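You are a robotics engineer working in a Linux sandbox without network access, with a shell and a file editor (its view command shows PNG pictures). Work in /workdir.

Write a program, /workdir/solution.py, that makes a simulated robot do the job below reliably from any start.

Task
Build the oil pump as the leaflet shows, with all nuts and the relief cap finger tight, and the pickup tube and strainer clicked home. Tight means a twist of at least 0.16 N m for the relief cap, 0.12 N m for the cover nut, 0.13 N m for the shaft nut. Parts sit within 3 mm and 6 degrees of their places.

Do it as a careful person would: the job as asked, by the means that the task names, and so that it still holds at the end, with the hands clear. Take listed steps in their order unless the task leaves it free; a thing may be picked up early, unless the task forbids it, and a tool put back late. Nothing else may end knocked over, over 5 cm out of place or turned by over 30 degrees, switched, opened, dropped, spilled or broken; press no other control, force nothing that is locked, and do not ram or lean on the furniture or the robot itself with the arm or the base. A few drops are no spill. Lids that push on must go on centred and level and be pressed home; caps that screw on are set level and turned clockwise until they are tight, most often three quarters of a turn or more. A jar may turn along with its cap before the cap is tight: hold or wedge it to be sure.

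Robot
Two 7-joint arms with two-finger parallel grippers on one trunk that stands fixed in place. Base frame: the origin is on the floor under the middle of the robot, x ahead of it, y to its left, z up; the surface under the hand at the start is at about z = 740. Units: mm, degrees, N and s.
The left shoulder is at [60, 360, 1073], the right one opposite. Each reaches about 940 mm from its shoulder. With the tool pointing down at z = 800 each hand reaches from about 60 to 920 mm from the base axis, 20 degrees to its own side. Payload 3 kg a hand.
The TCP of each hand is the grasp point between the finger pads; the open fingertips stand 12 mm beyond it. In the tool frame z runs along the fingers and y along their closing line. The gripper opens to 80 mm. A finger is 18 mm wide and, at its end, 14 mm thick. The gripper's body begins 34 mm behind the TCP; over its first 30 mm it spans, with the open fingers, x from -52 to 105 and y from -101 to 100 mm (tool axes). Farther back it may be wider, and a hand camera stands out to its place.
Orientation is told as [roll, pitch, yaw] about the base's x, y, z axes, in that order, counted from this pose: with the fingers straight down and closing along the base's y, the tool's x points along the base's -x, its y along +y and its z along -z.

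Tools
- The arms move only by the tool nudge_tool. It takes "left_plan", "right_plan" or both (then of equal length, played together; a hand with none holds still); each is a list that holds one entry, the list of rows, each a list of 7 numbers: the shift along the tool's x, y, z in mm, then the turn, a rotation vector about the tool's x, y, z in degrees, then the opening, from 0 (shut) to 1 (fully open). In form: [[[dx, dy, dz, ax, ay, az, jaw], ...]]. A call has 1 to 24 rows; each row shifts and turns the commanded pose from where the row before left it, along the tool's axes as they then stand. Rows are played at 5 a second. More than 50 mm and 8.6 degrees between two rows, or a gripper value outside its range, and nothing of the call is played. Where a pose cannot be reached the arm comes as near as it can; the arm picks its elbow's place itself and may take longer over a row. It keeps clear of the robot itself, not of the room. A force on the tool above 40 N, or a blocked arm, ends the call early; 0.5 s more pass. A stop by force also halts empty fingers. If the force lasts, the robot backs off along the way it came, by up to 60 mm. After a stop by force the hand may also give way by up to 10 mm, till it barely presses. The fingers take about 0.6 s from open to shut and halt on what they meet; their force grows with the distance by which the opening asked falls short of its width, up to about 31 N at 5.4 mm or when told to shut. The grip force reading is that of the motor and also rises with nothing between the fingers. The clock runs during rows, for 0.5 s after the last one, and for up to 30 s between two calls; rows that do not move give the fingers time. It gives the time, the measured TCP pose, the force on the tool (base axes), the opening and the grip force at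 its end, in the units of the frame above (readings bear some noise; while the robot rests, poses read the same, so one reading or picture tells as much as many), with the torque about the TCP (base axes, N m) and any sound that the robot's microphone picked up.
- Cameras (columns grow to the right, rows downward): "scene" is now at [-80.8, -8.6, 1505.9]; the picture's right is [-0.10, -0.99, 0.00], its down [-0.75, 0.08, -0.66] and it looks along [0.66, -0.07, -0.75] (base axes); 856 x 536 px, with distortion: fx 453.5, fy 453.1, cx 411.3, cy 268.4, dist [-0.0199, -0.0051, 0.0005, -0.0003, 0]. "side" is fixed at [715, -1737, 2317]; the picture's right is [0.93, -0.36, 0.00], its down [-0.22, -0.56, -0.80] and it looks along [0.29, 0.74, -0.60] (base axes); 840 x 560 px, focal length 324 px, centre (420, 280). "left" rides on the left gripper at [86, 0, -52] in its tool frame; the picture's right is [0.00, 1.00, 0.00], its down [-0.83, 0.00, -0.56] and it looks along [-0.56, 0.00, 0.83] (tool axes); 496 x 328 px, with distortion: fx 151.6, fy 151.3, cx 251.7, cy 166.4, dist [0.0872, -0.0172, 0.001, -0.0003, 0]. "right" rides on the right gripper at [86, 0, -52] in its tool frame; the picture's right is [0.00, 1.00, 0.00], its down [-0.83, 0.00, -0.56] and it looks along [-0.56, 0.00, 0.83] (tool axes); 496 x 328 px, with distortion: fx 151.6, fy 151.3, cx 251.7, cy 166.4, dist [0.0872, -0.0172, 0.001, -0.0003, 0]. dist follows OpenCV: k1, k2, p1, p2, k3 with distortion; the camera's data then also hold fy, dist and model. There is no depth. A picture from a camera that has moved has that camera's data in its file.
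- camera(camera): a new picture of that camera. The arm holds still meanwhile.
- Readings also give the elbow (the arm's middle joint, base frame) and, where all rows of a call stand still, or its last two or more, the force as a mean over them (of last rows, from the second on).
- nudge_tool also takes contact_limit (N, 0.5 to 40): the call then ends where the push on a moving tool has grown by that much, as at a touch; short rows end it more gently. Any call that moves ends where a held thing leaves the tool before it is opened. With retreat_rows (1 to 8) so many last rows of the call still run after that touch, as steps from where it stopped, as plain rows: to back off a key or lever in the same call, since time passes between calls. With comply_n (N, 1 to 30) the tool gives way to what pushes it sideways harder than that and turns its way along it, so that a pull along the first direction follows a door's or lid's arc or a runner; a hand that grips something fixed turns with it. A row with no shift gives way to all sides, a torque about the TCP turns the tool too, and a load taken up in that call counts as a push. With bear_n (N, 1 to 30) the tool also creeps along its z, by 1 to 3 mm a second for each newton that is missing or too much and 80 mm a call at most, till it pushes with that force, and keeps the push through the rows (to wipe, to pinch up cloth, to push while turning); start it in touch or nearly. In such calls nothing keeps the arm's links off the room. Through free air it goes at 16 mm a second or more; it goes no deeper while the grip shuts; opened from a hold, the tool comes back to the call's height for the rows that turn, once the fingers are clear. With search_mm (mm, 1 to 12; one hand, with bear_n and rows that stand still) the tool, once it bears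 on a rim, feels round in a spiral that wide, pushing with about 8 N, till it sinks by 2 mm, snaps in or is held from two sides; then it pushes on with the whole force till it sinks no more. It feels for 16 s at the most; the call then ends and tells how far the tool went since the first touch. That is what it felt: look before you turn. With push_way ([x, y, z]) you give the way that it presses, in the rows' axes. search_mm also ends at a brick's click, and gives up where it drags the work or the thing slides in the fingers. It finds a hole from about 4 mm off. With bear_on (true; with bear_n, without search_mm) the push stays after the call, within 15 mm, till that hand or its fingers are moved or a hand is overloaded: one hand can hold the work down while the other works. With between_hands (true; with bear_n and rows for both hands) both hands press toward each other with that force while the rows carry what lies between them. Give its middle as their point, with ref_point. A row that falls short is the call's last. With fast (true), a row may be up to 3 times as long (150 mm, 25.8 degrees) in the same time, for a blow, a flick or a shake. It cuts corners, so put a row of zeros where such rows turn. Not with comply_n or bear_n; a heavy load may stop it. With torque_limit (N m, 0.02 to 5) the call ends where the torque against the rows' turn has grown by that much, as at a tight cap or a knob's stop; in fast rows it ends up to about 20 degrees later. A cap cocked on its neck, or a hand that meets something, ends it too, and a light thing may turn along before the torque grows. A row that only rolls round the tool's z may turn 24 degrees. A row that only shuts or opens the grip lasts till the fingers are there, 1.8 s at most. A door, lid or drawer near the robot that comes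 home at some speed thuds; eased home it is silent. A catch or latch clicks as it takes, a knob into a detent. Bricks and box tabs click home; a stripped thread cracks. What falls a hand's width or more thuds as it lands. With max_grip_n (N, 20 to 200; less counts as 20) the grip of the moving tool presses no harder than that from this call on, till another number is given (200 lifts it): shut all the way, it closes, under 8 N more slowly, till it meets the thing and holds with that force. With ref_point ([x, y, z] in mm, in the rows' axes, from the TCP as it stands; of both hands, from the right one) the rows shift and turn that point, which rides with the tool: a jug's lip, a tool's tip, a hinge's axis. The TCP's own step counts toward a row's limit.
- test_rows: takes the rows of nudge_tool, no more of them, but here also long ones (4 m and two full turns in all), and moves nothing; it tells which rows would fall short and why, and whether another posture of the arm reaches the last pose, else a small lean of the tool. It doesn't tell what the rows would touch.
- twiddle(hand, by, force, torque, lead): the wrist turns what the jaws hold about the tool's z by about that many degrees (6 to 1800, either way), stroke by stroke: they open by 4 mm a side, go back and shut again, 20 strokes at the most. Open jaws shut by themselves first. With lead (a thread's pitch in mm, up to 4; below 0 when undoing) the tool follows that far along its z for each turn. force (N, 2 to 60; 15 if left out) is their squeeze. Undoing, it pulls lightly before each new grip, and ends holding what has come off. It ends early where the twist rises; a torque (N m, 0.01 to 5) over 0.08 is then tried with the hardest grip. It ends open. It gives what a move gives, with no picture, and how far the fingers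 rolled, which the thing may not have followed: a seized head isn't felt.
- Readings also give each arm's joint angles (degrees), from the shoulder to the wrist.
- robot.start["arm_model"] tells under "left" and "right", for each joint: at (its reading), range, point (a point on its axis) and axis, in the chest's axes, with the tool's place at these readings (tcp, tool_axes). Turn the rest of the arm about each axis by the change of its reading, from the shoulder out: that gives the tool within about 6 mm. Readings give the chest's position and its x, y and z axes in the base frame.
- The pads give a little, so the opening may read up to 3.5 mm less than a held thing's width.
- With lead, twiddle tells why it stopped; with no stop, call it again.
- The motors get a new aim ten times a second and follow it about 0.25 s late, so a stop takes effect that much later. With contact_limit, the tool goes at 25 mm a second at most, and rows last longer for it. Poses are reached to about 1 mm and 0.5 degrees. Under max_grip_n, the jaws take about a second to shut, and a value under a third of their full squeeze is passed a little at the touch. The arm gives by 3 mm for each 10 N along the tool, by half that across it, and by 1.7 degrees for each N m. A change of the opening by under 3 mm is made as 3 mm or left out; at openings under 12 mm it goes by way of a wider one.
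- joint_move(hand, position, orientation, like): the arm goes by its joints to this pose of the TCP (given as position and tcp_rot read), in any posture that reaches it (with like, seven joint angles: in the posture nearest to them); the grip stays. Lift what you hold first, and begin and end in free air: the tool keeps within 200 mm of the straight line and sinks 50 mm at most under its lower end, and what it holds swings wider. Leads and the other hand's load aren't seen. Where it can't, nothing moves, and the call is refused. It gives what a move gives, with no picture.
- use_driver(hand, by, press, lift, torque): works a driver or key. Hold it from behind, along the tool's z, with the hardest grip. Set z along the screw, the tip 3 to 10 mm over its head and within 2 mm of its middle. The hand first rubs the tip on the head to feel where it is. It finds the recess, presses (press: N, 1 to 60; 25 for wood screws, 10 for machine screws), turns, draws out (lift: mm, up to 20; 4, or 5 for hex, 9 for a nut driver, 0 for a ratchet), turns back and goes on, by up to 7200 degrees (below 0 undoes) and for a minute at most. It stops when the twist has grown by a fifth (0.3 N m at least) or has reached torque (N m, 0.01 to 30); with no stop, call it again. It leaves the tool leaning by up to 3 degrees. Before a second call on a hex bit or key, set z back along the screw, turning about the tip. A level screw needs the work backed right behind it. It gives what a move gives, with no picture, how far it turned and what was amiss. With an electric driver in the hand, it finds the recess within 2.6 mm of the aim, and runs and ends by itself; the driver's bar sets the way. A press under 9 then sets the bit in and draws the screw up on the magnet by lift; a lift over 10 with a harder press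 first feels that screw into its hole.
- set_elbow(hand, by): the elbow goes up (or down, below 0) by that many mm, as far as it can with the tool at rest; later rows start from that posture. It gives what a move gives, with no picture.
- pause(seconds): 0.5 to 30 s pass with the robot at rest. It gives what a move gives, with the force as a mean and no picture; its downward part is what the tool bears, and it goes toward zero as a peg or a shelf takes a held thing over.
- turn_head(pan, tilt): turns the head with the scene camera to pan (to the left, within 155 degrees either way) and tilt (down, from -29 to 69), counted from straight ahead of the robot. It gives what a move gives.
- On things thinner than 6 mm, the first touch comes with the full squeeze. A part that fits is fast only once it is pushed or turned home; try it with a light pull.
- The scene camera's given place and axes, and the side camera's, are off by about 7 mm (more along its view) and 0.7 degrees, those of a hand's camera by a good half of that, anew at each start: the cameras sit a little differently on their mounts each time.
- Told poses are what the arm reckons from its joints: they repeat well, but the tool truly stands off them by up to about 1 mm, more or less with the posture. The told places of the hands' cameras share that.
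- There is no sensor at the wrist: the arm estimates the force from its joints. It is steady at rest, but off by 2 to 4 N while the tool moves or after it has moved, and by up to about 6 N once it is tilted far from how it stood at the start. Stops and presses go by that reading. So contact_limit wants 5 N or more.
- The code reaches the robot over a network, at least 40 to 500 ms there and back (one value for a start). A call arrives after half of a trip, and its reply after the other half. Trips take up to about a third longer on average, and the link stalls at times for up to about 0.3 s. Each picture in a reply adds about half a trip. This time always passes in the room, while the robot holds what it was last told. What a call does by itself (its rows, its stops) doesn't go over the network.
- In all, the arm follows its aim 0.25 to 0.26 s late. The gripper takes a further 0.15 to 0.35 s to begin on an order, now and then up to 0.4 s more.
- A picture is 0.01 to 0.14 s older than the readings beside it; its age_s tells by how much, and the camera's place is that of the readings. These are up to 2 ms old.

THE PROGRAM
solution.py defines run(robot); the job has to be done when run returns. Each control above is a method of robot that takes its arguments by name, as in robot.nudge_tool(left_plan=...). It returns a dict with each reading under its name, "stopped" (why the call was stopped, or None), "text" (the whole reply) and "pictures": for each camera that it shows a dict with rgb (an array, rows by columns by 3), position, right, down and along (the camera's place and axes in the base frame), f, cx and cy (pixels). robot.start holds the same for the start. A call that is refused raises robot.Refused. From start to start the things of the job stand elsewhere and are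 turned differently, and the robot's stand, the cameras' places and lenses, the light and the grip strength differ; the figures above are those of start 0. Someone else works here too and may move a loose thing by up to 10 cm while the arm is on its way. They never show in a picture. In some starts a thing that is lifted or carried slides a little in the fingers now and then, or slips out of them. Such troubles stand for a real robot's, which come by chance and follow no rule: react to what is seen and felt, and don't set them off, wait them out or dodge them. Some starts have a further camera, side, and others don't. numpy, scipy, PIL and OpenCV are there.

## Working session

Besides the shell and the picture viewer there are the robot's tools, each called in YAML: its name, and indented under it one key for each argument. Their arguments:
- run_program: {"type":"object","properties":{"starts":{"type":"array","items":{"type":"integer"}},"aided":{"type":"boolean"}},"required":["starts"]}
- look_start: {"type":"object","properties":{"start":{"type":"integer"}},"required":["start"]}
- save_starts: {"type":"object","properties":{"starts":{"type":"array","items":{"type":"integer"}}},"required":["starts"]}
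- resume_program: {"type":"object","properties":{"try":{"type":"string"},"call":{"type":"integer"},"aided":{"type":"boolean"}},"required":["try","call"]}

Start 0 reads:
clock: 0.0
left_position: [608.3, 217.3, 1062.4]
left_tcp_rot: [0.0, 0.0, -0.1]
left_contact_force: [0.0, 0.0, 0.0]
left_moment: [0.0, 0.0, 0.0]
left_grip_width: 80.1
left_grasp_force: 0.1
left_joint angles: [9.5, 3.7, 5.2, 115.3, -0.4, 61.0, 14.8]
left_elbow: [159.9, 336.1, 1382.9]
right_position: [578.6, -341.9, 1056.8]
right_tcp_rot: [0.0, 0.0, 0.0]
right_contact_force: [0.0, 0.0, 0.0]
right_moment: [0.0, 0.0, 0.0]
right_grip_width: 80.1
right_grasp_force: 0.1
right_joint angles: [1.9, -4.0, 0.1, 125.4, 0.0, 58.5, 2.0]
right_elbow: [120.0, -358.2, 1394.1]
chest position: [0.1, -0.1, 1073.0]
chest axes: [[1.0, -0.0002, 0.0], [0.0002, 1.0, 0.0], [0.0, 0.0, 1.0]]
head pan, tilt: [-5.9, 48.6]
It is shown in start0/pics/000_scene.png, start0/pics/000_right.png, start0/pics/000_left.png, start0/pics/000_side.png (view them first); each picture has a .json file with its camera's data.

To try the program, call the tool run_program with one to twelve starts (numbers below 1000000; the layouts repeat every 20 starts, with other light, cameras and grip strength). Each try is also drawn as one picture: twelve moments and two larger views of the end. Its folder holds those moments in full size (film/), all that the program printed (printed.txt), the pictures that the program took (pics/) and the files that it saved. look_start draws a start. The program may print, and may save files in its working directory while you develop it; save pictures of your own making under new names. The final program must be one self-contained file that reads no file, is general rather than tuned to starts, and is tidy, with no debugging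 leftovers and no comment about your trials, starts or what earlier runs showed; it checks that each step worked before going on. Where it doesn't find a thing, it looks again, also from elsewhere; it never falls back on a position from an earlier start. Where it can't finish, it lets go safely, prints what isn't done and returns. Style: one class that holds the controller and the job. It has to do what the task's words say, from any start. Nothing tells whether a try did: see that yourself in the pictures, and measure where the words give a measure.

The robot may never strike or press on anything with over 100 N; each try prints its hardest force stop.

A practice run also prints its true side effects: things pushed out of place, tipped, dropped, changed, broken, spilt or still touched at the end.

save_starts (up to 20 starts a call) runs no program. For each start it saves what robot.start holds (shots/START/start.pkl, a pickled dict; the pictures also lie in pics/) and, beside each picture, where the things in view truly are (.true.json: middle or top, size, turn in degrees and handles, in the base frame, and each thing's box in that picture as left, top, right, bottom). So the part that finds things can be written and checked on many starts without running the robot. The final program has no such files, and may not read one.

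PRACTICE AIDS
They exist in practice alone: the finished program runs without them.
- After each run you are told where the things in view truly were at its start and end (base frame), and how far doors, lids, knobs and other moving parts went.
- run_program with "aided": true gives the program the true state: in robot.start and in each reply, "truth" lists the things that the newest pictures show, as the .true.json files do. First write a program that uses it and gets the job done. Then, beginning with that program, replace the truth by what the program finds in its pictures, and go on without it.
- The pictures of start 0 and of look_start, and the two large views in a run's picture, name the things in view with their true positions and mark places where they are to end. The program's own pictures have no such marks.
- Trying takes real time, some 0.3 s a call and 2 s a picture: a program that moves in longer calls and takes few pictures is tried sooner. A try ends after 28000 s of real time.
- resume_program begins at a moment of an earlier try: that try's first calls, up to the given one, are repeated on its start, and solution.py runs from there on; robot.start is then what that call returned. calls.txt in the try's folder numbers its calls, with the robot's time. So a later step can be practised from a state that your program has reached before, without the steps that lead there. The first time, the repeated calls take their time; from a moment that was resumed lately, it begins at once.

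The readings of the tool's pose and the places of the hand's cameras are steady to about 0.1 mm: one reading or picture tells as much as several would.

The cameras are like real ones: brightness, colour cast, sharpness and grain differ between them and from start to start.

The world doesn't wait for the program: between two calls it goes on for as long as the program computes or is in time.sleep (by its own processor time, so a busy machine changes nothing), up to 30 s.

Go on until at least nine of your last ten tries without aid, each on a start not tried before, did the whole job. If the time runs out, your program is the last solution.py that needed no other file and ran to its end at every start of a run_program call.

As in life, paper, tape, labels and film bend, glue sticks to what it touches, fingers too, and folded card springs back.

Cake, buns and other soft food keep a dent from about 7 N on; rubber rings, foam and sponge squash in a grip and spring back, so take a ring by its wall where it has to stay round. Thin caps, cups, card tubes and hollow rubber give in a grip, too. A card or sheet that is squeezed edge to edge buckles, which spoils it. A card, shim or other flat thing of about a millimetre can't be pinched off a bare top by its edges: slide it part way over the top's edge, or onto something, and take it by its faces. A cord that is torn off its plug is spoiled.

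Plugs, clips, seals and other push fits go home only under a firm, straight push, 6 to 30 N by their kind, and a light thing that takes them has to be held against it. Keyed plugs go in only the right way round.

```bash
cd /workdir; ls -laR . | head -50; nproc; free -g; python3 -V
```

```text
.:
total 16
drwxr-xr-x  4 agent agent 4096 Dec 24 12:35 .
drwxr-xr-x 22 root  root  4096 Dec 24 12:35 ..
drwxr-xr-x  2 agent agent 4096 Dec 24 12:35 pics
drwxr-xr-x  3 agent agent 4096 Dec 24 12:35 start0

./pics:
total 8
drwxr-xr-x 2 agent agent 4096 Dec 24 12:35 .
drwxr-xr-x 4 agent agent 4096 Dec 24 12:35 ..

./start0:
total 12
drwxr-xr-x 3 agent agent 4096 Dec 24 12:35 .
drwxr-xr-x 4 agent agent 4096 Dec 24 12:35 ..
drwxr-xr-x 2 agent agent 4096 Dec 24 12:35 pics

./start0/pics:
total 1924
drwxr-xr-x 2 agent agent   4096 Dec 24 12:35 .
drwxr-xr-x 3 agent agent   4096 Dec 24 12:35 ..
-rw-r--r-- 1 agent agent    273 Jan  1  1970 000_left.json
-rw-r--r-- 1 agent agent 256019 Jan  1  1970 000_left.png
-rw-r--r-- 1 agent agent    272 Jan  1  1970 000_right.json
-rw-r--r-- 1 agent agent 213884 Jan  1  1970 000_right.png
-rw-r--r-- 1 agent agent    276 Jan  1  1970 000_scene.json
-rw-r--r-- 1 agent agent 665870 Jan  1  1970 000_scene.png
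-rw-r--r-- 1 agent agent    196 Jan  1  1970 000_side.json
-rw-r--r-- 1 agent agent 802440 Jan  1  1970 000_side.png
2
               total        used        free      shared  buff/cache   available
Mem:               3           0           3           0           0           3
Swap:              0           0           0
Python 3.13.15
```

View /workdir/start0/pics/000_scene.png

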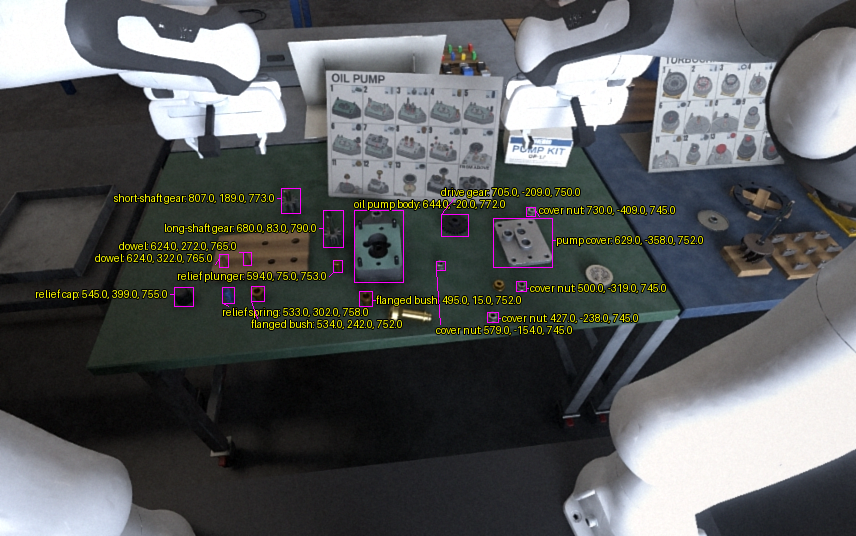

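View /workdir/start0/pics/000_right.png

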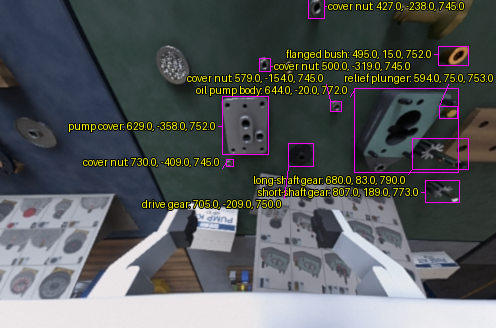

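View /workdir/start0/pics/000_left.png

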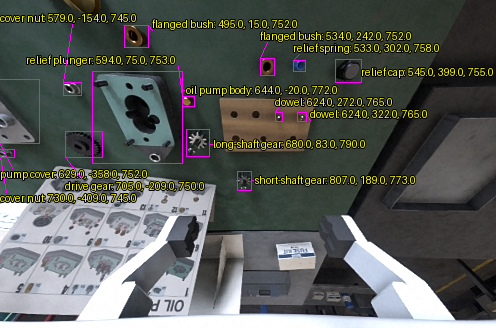

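View /workdir/start0/pics/000_side.png

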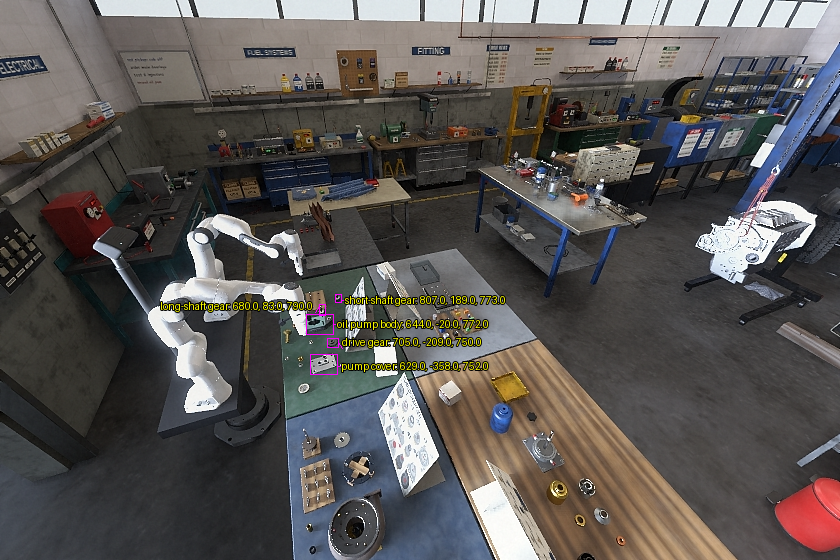

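save_starts:
  starts: [0,1,2,3,4,5,6,7,8,9,10,11,12,13,14,15,16,17,18,19]

```text
shots/0: start.pkl, pics/000_scene.true.json, pics/000_right.true.json, pics/000_left.true.json, pics/000_side.true.json
shots/1: start.pkl, pics/000_scene.true.json, pics/000_right.true.json, pics/000_left.true.json, pics/000_side.true.json
shots/2: start.pkl, pics/000_scene.true.json, pics/000_right.true.json, pics/000_left.true.json, pics/000_side.true.json
shots/3: start.pkl, pics/000_scene.true.json, pics/000_right.true.json, pics/000_left.true.json, pics/000_side.true.json
shots/4: start.pkl, pics/000_scene.true.json, pics/000_right.true.json, pics/000_left.true.json, pics/000_side.true.json
shots/5: start.pkl, pics/000_scene.true.json, pics/000_right.true.json, pics/000_left.true.json, pics/000_side.true.json
shots/6: start.pkl, pics/000_scene.true.json, pics/000_right.true.json, pics/000_left.true.json
shots/7: start.pkl, pics/000_scene.true.json, pics/000_right.true.json, pics/000_left.true.json, pics/000_side.true.json
shots/8: start.pkl, pics/000_scene.true.json, pics/000_right.true.json, pics/000_left.true.json, pics/000_side.true.json
shots/9: start.pkl, pics/000_scene.true.json, pics/000_right.true.json, pics/000_left.true.json, pics/000_side.true.json
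shots/10: start.pkl, pics/000_scene.true.json, pics/000_right.true.json, pics/000_left.true.json, pics/000_side.true.json
shots/11: start.pkl, pics/000_scene.true.json, pics/000_right.true.json, pics/000_left.true.json, pics/000_side.true.json
shots/12: start.pkl, pics/000_scene.true.json, pics/000_right.true.json, pics/000_left.true.json, pics/000_side.true.json
shots/13: start.pkl, pics/000_scene.true.json, pics/000_right.true.json, pics/000_left.true.json, pics/000_side.true.json
shots/14: start.pkl, pics/000_scene.true.json, pics/000_right.true.json, pics/000_left.true.json, pics/000_side.true.json
shots/15: start.pkl, pics/000_scene.true.json, pics/000_right.true.json, pics/000_left.true.json, pics/000_side.true.json
shots/16: start.pkl, pics/000_scene.true.json, pics/000_right.true.json, pics/000_left.true.json, pics/000_side.true.json
shots/17: start.pkl, pics/000_scene.true.json, pics/000_right.true.json, pics/000_left.true.json, pics/000_side.true.json
shots/18: start.pkl, pics/000_scene.true.json, pics/000_right.true.json, pics/000_left.true.json, pics/000_side.true.json
shots/19: start.pkl, pics/000_scene.true.json, pics/000_right.true.json, pics/000_left.true.json, pics/000_side.true.json
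```

```bash
cd /workdir; cat start0/pics/*.json; pip list 2>/dev/null; which gcc g++ cc
```

```text
{"position": [521.9, 216.7, 1114.8], "right": [-0.0001, 1.0, -0.0006], "down": [0.8267, 0.0004, 0.5626], "along": [0.5626, -0.0004, -0.8267], "f": 151.6, "cx": 251.7, "cy": 166.4, "fy": 151.3, "dist": [0.0872, -0.0172, 0.001, -0.0003, 0], "model": "radial", "age_s": 0.027}{"position": [492.2, -342.7, 1108.8], "right": [-0.002, 1.0, -0.0005], "down": [0.8271, 0.0019, 0.5621], "along": [0.5621, 0.0007, -0.8271], "f": 151.6, "cx": 251.7, "cy": 166.4, "fy": 151.3, "dist": [0.0872, -0.0172, 0.001, -0.0003, 0], "model": "radial", "age_s": 0.041}{"position": [-80.8, -8.6, 1505.9], "right": [-0.1034, -0.9946, 0.0], "down": [-0.7465, 0.0776, -0.6608], "along": [0.6573, -0.0683, -0.7505], "f": 453.5, "cx": 411.3, "cy": 268.4, "fy": 453.1, "dist": [-0.0199, -0.0051, 0.0005, -0.0003, 0], "model": "radial", "age_s": 0.031}{"position": [715.0, -1737.0, 2317.0], "right": [0.9322, -0.362, 0.0], "down": [-0.2178, -0.5609, -0.7987], "along": [0.2891, 0.7446, -0.6017], "f": 324.4, "cx": 420.0, "cy": 280.0, "age_s": 0.03}which: no gcc in (/usr/local/sbin:/usr/local/bin:/usr/sbin:/usr/bin:/sbin:/bin)
which: no g++ in (/usr/local/sbin:/usr/local/bin:/usr/sbin:/usr/bin:/sbin:/bin)
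which: no cc in (/usr/local/sbin:/usr/local/bin:/usr/sbin:/usr/bin:/sbin:/bin)
```

```bash
cd /workdir; ls -la shots/0 shots/0/pics; cat shots/0/pics/000_scene.true.json; echo; python3 -c "
import pickle,numpy as np
s=pickle.load(open('shots/0/start.pkl','rb'))
for k,v in s.items():
    if k=='pictures':
        for c,p in v.items(): print(c,{a:(b.shape if a=='rgb' else b) for a,b in p.items()})
    else: print(k,repr(v))
import cv2,scipy,PIL
print(cv2.__version__,scipy.__version__,PIL.__version__,np.__version__)
"; python3 -c "help('modules')" 2>/dev/null | head -100
```

```text
shots/0:
total 3696
drwxr-xr-x  3 agent agent    4096 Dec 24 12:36 .
drwxr-xr-x 22 agent agent    4096 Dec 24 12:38 ..
drwxr-xr-x  2 agent agent    4096 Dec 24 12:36 pics
-rw-r--r--  1 agent agent 3769174 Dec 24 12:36 start.pkl

shots/0/pics:
total 1932
drwxr-xr-x 2 agent agent   4096 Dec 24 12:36 .
drwxr-xr-x 3 agent agent   4096 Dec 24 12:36 ..
-rw-r--r-- 1 agent agent    273 Jan  1  1970 000_left.json
-rw-r--r-- 1 agent agent 241724 Jan  1  1970 000_left.png
-rw-r--r-- 1 agent agent   2666 Jan  1  1970 000_left.true.json
-rw-r--r-- 1 agent agent    272 Jan  1  1970 000_right.json
-rw-r--r-- 1 agent agent 201223 Jan  1  1970 000_right.png
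-rw-r--r-- 1 agent agent   2591 Jan  1  1970 000_right.true.json
-rw-r--r-- 1 agent agent    276 Jan  1  1970 000_scene.json
-rw-r--r-- 1 agent agent 676206 Jan  1  1970 000_scene.png
-rw-r--r-- 1 agent agent   2744 Jan  1  1970 000_scene.true.json
-rw-r--r-- 1 agent agent    196 Jan  1  1970 000_side.json
-rw-r--r-- 1 agent agent 806842 Jan  1  1970 000_side.png
-rw-r--r-- 1 agent agent   2425 Jan  1  1970 000_side.true.json
{"time_s": 0.0, "things": [{"name": "oil pump body", "centre": [644.0, -20.0, 772.0], "size": [186.0, 104.0, 63.0], "yaw": -3.0, "tilt": 0, "foot_top_z": [740.0, 803.0], "box": [354, 210, 403, 282]}, {"name": "dowel", "centre": [624.0, 322.0, 765.0], "size": [10.0, 10.0, 42.0], "yaw": -90.0, "tilt": 0, "foot_top_z": [744.0, 786.0], "box": [219, 254, 228, 267]}, {"name": "dowel", "centre": [624.0, 272.0, 765.0], "size": [10.0, 10.0, 42.0], "yaw": -90.0, "tilt": 0, "foot_top_z": [744.0, 786.0], "box": [243, 252, 251, 265]}, {"name": "long-shaft gear", "centre": [680.0, 83.0, 790.0], "size": [42.0, 41.0, 100.0], "yaw": 29.0, "tilt": 0, "foot_top_z": [740.0, 840.0], "box": [323, 210, 343, 247]}, {"name": "short-shaft gear", "centre": [807.0, 189.0, 773.0], "size": [42.0, 41.0, 66.0], "yaw": 51.0, "tilt": 0, "foot_top_z": [740.0, 806.0], "box": [281, 188, 300, 213]}, {"name": "relief plunger", "centre": [594.0, 75.0, 753.0], "size": [16.0, 16.0, 26.0], "yaw": -53.0, "tilt": 0, "foot_top_z": [740.0, 766.0], "box": [333, 260, 342, 272]}, {"name": "relief spring", "centre": [533.0, 302.0, 758.0], "size": [15.0, 15.0, 36.0], "yaw": 26.0, "tilt": 0, "foot_top_z": [740.0, 776.0], "box": [222, 287, 234, 303]}, {"name": "pump cover", "centre": [629.0, -358.0, 752.0], "size": [140.0, 104.0, 24.0], "yaw": 2.0, "tilt": 0, "foot_top_z": [740.0, 764.0], "box": [493,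 218, 552, 267]}, {"name": "flanged bush", "centre": [534.0, 242.0, 752.0], "size": [26.0, 26.0, 25.0], "yaw": -78.0, "tilt": 0, "foot_top_z": [740.0, 765.0], "box": [251, 286, 264, 301]}, {"name": "flanged bush", "centre": [495.0, 15.0, 752.0], "size": [26.0, 26.0, 25.0], "yaw": 108.0, "tilt": 0, "foot_top_z": [740.0, 765.0], "box": [359, 291, 372, 306]}, {"name": "drive gear", "centre": [705.0, -209.0, 750.0], "size": [66.0, 66.0, 20.0], "yaw": -137.0, "tilt": 0, "foot_top_z": [740.0, 760.0], "box": [441, 214, 468, 236]}, {"name": "relief cap", "centre": [545.0, 399.0, 755.0], "size": [30.0, 35.0, 31.0], "yaw": -17.0, "tilt": 0, "foot_top_z": [740.0, 771.0], "box": [174, 287, 193, 306]}, {"name": "cover nut", "centre": [500.0, -319.0, 745.0], "size": [22.0, 22.0, 11.0], "yaw": 27.0, "tilt": 0, "foot_top_z": [740.0, 751.0], "box": [516, 281, 526, 291]}, {"name": "cover nut", "centre": [427.0, -238.0, 745.0], "size": [22.0, 22.0, 11.0], "yaw": 17.0, "tilt": 0, "foot_top_z": [740.0, 751.0], "box": [487, 312, 498, 322]}, {"name": "cover nut", "centre": [579.0, -154.0, 745.0], "size": [22.0, 22.0, 11.0], "yaw": 108.0, "tilt": 0, "foot_top_z": [740.0, 751.0], "box": [436, 261, 445, 270]}, {"name": "cover nut", "centre": [730.0, -409.0, 745.0], "size": [22.0, 22.0, 11.0], "yaw": -167.0, "tilt": 0, "foot_top_z": [740.0, 751.0], "box": [526, 207, 535, 216]}]}
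stopped None
text 'clock: 0.0\nleft_position: [608.3, 217.3, 1062.4]\nleft_tcp_rot: [0.0, 0.0, -0.1]\nleft_contact_force: [0.0, 0.0, 0.0]\nleft_moment: [0.0, 0.0, 0.0]\nleft_grip_width: 80.1\nleft_grasp_force: 0.1\nleft_joint angles: [9.5, 3.7, 5.2, 115.3, -0.4, 61.0, 14.8]\nleft_elbow: [159.9, 336.1, 1382.9]\nright_position: [578.6, -341.9, 1056.8]\nright_tcp_rot: [0.0, 0.0, 0.0]\nright_contact_force: [0.0, 0.0, 0.0]\nright_moment: [0.0, 0.0, 0.0]\nright_grip_width: 80.1\nright_grasp_force: 0.1\nright_joint angles: [1.9, -4.0, 0.1, 125.4, 0.0, 58.5, 2.0]\nright_elbow: [120.0, -358.2, 1394.1]\nchest position: [0.1, -0.1, 1073.0]\nchest axes: [[1.0, -0.0002, 0.0], [0.0002, 1.0, 0.0], [0.0, 0.0, 1.0]]\nhead pan, tilt: [-5.9, 48.6]'
clock 0.0
left_position [608.3, 217.3, 1062.4]
left_tcp_rot [0.0, 0.0, -0.1]
left_contact_force [0.0, 0.0, 0.0]
left_moment [0.0, 0.0, 0.0]
left_grip_width 80.1
left_grasp_force 0.1
left_joint angles [9.5, 3.7, 5.2, 115.3, -0.4, 61.0, 14.8]
left_elbow [159.9, 336.1, 1382.9]
right_position [578.6, -341.9, 1056.8]
right_tcp_rot [0.0, 0.0, 0.0]
right_contact_force [0.0, 0.0, 0.0]
right_moment [0.0, 0.0, 0.0]
right_grip_width 80.1
right_grasp_force 0.1
right_joint angles [1.9, -4.0, 0.1, 125.4, 0.0, 58.5, 2.0]
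right_elbow [120.0, -358.2, 1394.1]
chest position [0.1, -0.1, 1073.0]
chest axes [[1.0, -0.0002, 0.0], [0.0002, 1.0, 0.0], [0.0, 0.0, 1.0]]
head pan, tilt [-5.9, 48.6]
scene {'position': array([ -80.8,   -8.6, 1505.9]), 'right': array([-0.1034, -0.9946,  0.    ]), 'down': array([-0.7465,  0.0776, -0.6608]), 'along': array([ 0.6573, -0.0683, -0.7505]), 'f': 453.5, 'cx': 411.3, 'cy': 268.4, 'fy': 453.1, 'dist': array([-0.0199, -0.0051,  0.0005, -0.0003,  0.    ]), 'model': 'radial', 'age_s': 0.031, 'rgb': (536, 856, 3)}
right {'position': array([ 492.2, -342.7, 1108.8]), 'right': array([-2.e-03,  1.e+00, -5.e-04]), 'down': array([0.8271, 0.0019, 0.5621]), 'along': array([ 5.621e-01,  7.000e-04, -8.271e-01]), 'f': 151.6, 'cx': 251.7, 'cy': 166.4, 'fy': 151.3, 'dist': array([ 0.0872, -0.0172,  0.001 , -0.0003,  0.    ]), 'model': 'radial', 'age_s': 0.041, 'rgb': (328, 496, 3)}
left {'position': array([ 521.9,  216.7, 1114.8]), 'right': array([-1.e-04,  1.e+00, -6.e-04]), 'down': array([8.267e-01, 4.000e-04, 5.626e-01]), 'along': array([ 5.626e-01, -4.000e-04, -8.267e-01]), 'f': 151.6, 'cx': 251.7, 'cy': 166.4, 'fy': 151.3, 'dist': array([ 0.0872, -0.0172,  0.001 , -0.0003,  0.    ]), 'model': 'radial', 'age_s': 0.027, 'rgb': (328, 496, 3)}
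side {'position': array([  715., -1737.,  2317.]), 'right': array([ 0.9322, -0.362 ,  0.    ]), 'down': array([-0.2178, -0.5609, -0.7987]), 'along': array([ 0.2891,  0.7446, -0.6017]), 'f': 324.4, 'cx': 420.0, 'cy': 280.0, 'age_s': 0.03, 'rgb': (560, 840, 3)}
arm_model {'left': {'at': [9.49, 3.68, 5.19, 115.29, -0.36, 61.02, 14.77], 'range': [[-164.0, 164.0], [-99.0, 99.0], [-164.0, 164.0], [6.0, 174.0], [-164.0, 164.0], [-33.0, 179.0], [-209.0, 119.0]], 'point': [[60.0, 360.0, 0.0], [60.0, 360.0, 0.0], [80.0, 356.7, 315.3], [159.6, 335.8, 310.1], [523.2, 239.9, 196.4], [523.2, 239.9, 196.4], [608.3, 217.3, 89.4]], 'axis': [[0.0, 0.0, -1.0], [0.1649, 0.9863, 0.0], [-0.0633, 0.0106, -0.9979], [0.2533, 0.9674, -0.0058], [-0.8458, 0.2244, 0.4841], [0.2562, 0.9666, -0.0003], [-0.0004, 0.0004, 1.0]], 'slides': [False, False, False, False, False, False, False], 'tcp': [608.3, 217.3, -10.6], 'tool_axes': [[-1.0, 0.0013, -0.0004], [0.0013, 1.0, -0.0004], [0.0004, -0.0004, -1.0]]}, 'right': {'at': [1.87, -3.95, 0.13, 125.44, 0.0, 58.52, 1.98], 'range': [[-164.0, 164.0], [-99.0, 99.0], [-164.0, 164.0], [6.0, 174.0], [-164.0, 164.0], [-33.0, 179.0], [-209.0, 119.0]], 'point': [[60.0, -360.0, 0.0], [60.0, -360.0, 0.0], [38.2, -360.7, 315.2], [120.5, -357.8, 320.9], [490.8, -344.9, 190.7], [490.8, -344.9, 190.7], [578.7, -341.8, 83.7]], 'axis': [[0.0, 0.0, 1.0], [-0.0327, 0.9995, 0.0], [-0.0689, -0.0023, 0.9976], [-0.035, 0.9994, -0.0002], [0.8522, 0.0297, -0.5224], [-0.035, 0.9994, -0.0001], [-0.0001, -0.0001, -1.0]], 'slides': [False, False, False, False, False, False, False], 'tcp': [578.7, -341.9, -16.3], 'tool_axes': [[-1.0, -0.0004, 0.0001], [-0.0004, 1.0, -0.0001], [-0.0001, -0.0001, -1.0]]}}
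4.12.0 1.16.1 12.3.0 2.3.5

Please wait a moment while I gather a list of all available modules...

OpenGL              _stat               fcntl               readline
PIL                 _statistics         filecmp             reprlib
__future__          _string             fileinput           resource
__hello__           _strptime           fnmatch             rlcompleter
__phello__          _struct             fractions           robot_link
_abc                _suggestions        fsspec              runpy
_aix_support        _symtable           ftplib              sched
_android_support    _sysconfig          functools           scipy
_apple_support      _sysconfigdata__linux_x86_64-linux-gnu gc                  secrets
_ast                _testbuffer         genericpath         select
_asyncio            _testcapi           getopt              selectors
_bisect             _testclinic         getpass             shelve
_blake2             _testclinic_limited gettext             shlex
_bz2                _testexternalinspection glfw                shutil
_codecs             _testimportmultiple glob                signal
_codecs_cn          _testinternalcapi   graphlib            site
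_codecs_hk          _testlimitedcapi    grp                 smtplib
_codecs_iso2022     _testmultiphase     gzip                socket
_codecs_jp          _testsinglephase    hashlib             socketserver
_codecs_kr          _thread             heapq               sqlite3
_codecs_tw          _threading_local    hmac                sre_compile
_collections        _tokenize           html                sre_constants
_collections_abc    _tracemalloc        http                sre_parse
_colorize           _typing             idlelib             ssl
_compat_pickle      _uuid               imaplib             stat
_compression        _warnings           importlib           statistics
_contextvars        _weakref            importlib_resources string
_csv                _weakrefset         inspect             stringprep
_ctypes             _xxtestfuzz         io                  struct
_ctypes_test        _zoneinfo           ipaddress           subprocess
_curses             abc                 itertools           symtable
_curses_panel       absl                json                sys
_datetime           antigravity         keyword             sysconfig
_dbm                argparse            linecache           syslog
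_decimal            array               locale              tabnanny
_elementtree        ast                 logging             tarfile
_functools          asyncio             lzma                tempfile
_gdbm               atexit              mailbox             termios
_hashlib            base64              marshal             test
_heapq              bdb                 math                textwrap
_imp                binascii            mimetypes           this
_interpchannels     bisect              mmap                threading
_interpqueues       builtins            modulefinder        time
_interpreters       bz2                 mujoco              timeit
_io                 cProfile            multiprocessing     tkinter
_ios_support        calendar            netrc               token
_json               cmath               ntpath              tokenize
_locale             cmd                 nturl2path          tomllib
_lsprof             code                numbers             trace
_lzma               codecs              numpy               traceback
_markupbase         codeop              opcode              tracemalloc
_md5                collections         operator            tty
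_multibytecodec     colorsys            optparse            turtle
_multiprocessing    compileall          os                  turtledemo
_opcode             concurrent          pathlib             types
_opcode_metadata    configparser        pdb                 typing
_operator           contextlib          pickle              typing_extensions
_osx_support        contextvars         pickletools         unicodedata
_pickle             copy                pkgutil             unittest
_posixshmem         copyreg             platform            urllib
_posixsubprocess    csv                 plistlib            uuid
_py_abc             ctypes              poplib              venv
_pydatetime         curses              posix               warnings
_pydecimal          cv2                 posixpath           wave
_pyio               dataclasses         pprint              weakref
_pylong             datetime            profile             webbrowser
_pyrepl             dbm                 pstats              wsgiref
_queue              decimal             pty                 xml
_random             difflib             pwd                 xmlrpc
_sha1               dis                 py_compile          xxlimited
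_sha2               doctest             pyclbr              xxlimited_35
_sha3               email               pydoc               xxsubtype
_signal             encodings           pydoc_data          zipapp
_sitebuiltins       ensurepip           pyexpat             zipfile
_socket             enum                queue               zipimport
_sqlite3            errno               quopri              zipp
_sre                etils               random              zlib
_ssl                faulthandler        re                  zoneinfo

Enter any module name to get more help.  Or, type "modules spam" to search
for modules whose name or summary contain the string "spam".
```

```bash
cd /workdir; mkdir -p v; python3 -c "
import cv2,numpy as np
im=cv2.imread('shots/0/pics/000_scene.png')
cv2.imwrite('v/a.png',cv2.resize(im[60:350,150:650],None,fx=3.2,fy=3.2,interpolation=cv2.INTER_CUBIC))
ims=[cv2.imread(f'shots/{i}/pics/000_scene.png')[40:400,60:800] for i in range(20)]
for k in range(3):
    s=ims[k*8:k*8+8]
    while len(s)%2: s.append(s[0]*0)
    cv2.imwrite(f'v/m{k}.png',np.vstack([np.hstack(s[j:j+2]) for j in range(0,len(s),2)]))
"
```

```text
(no output)
```

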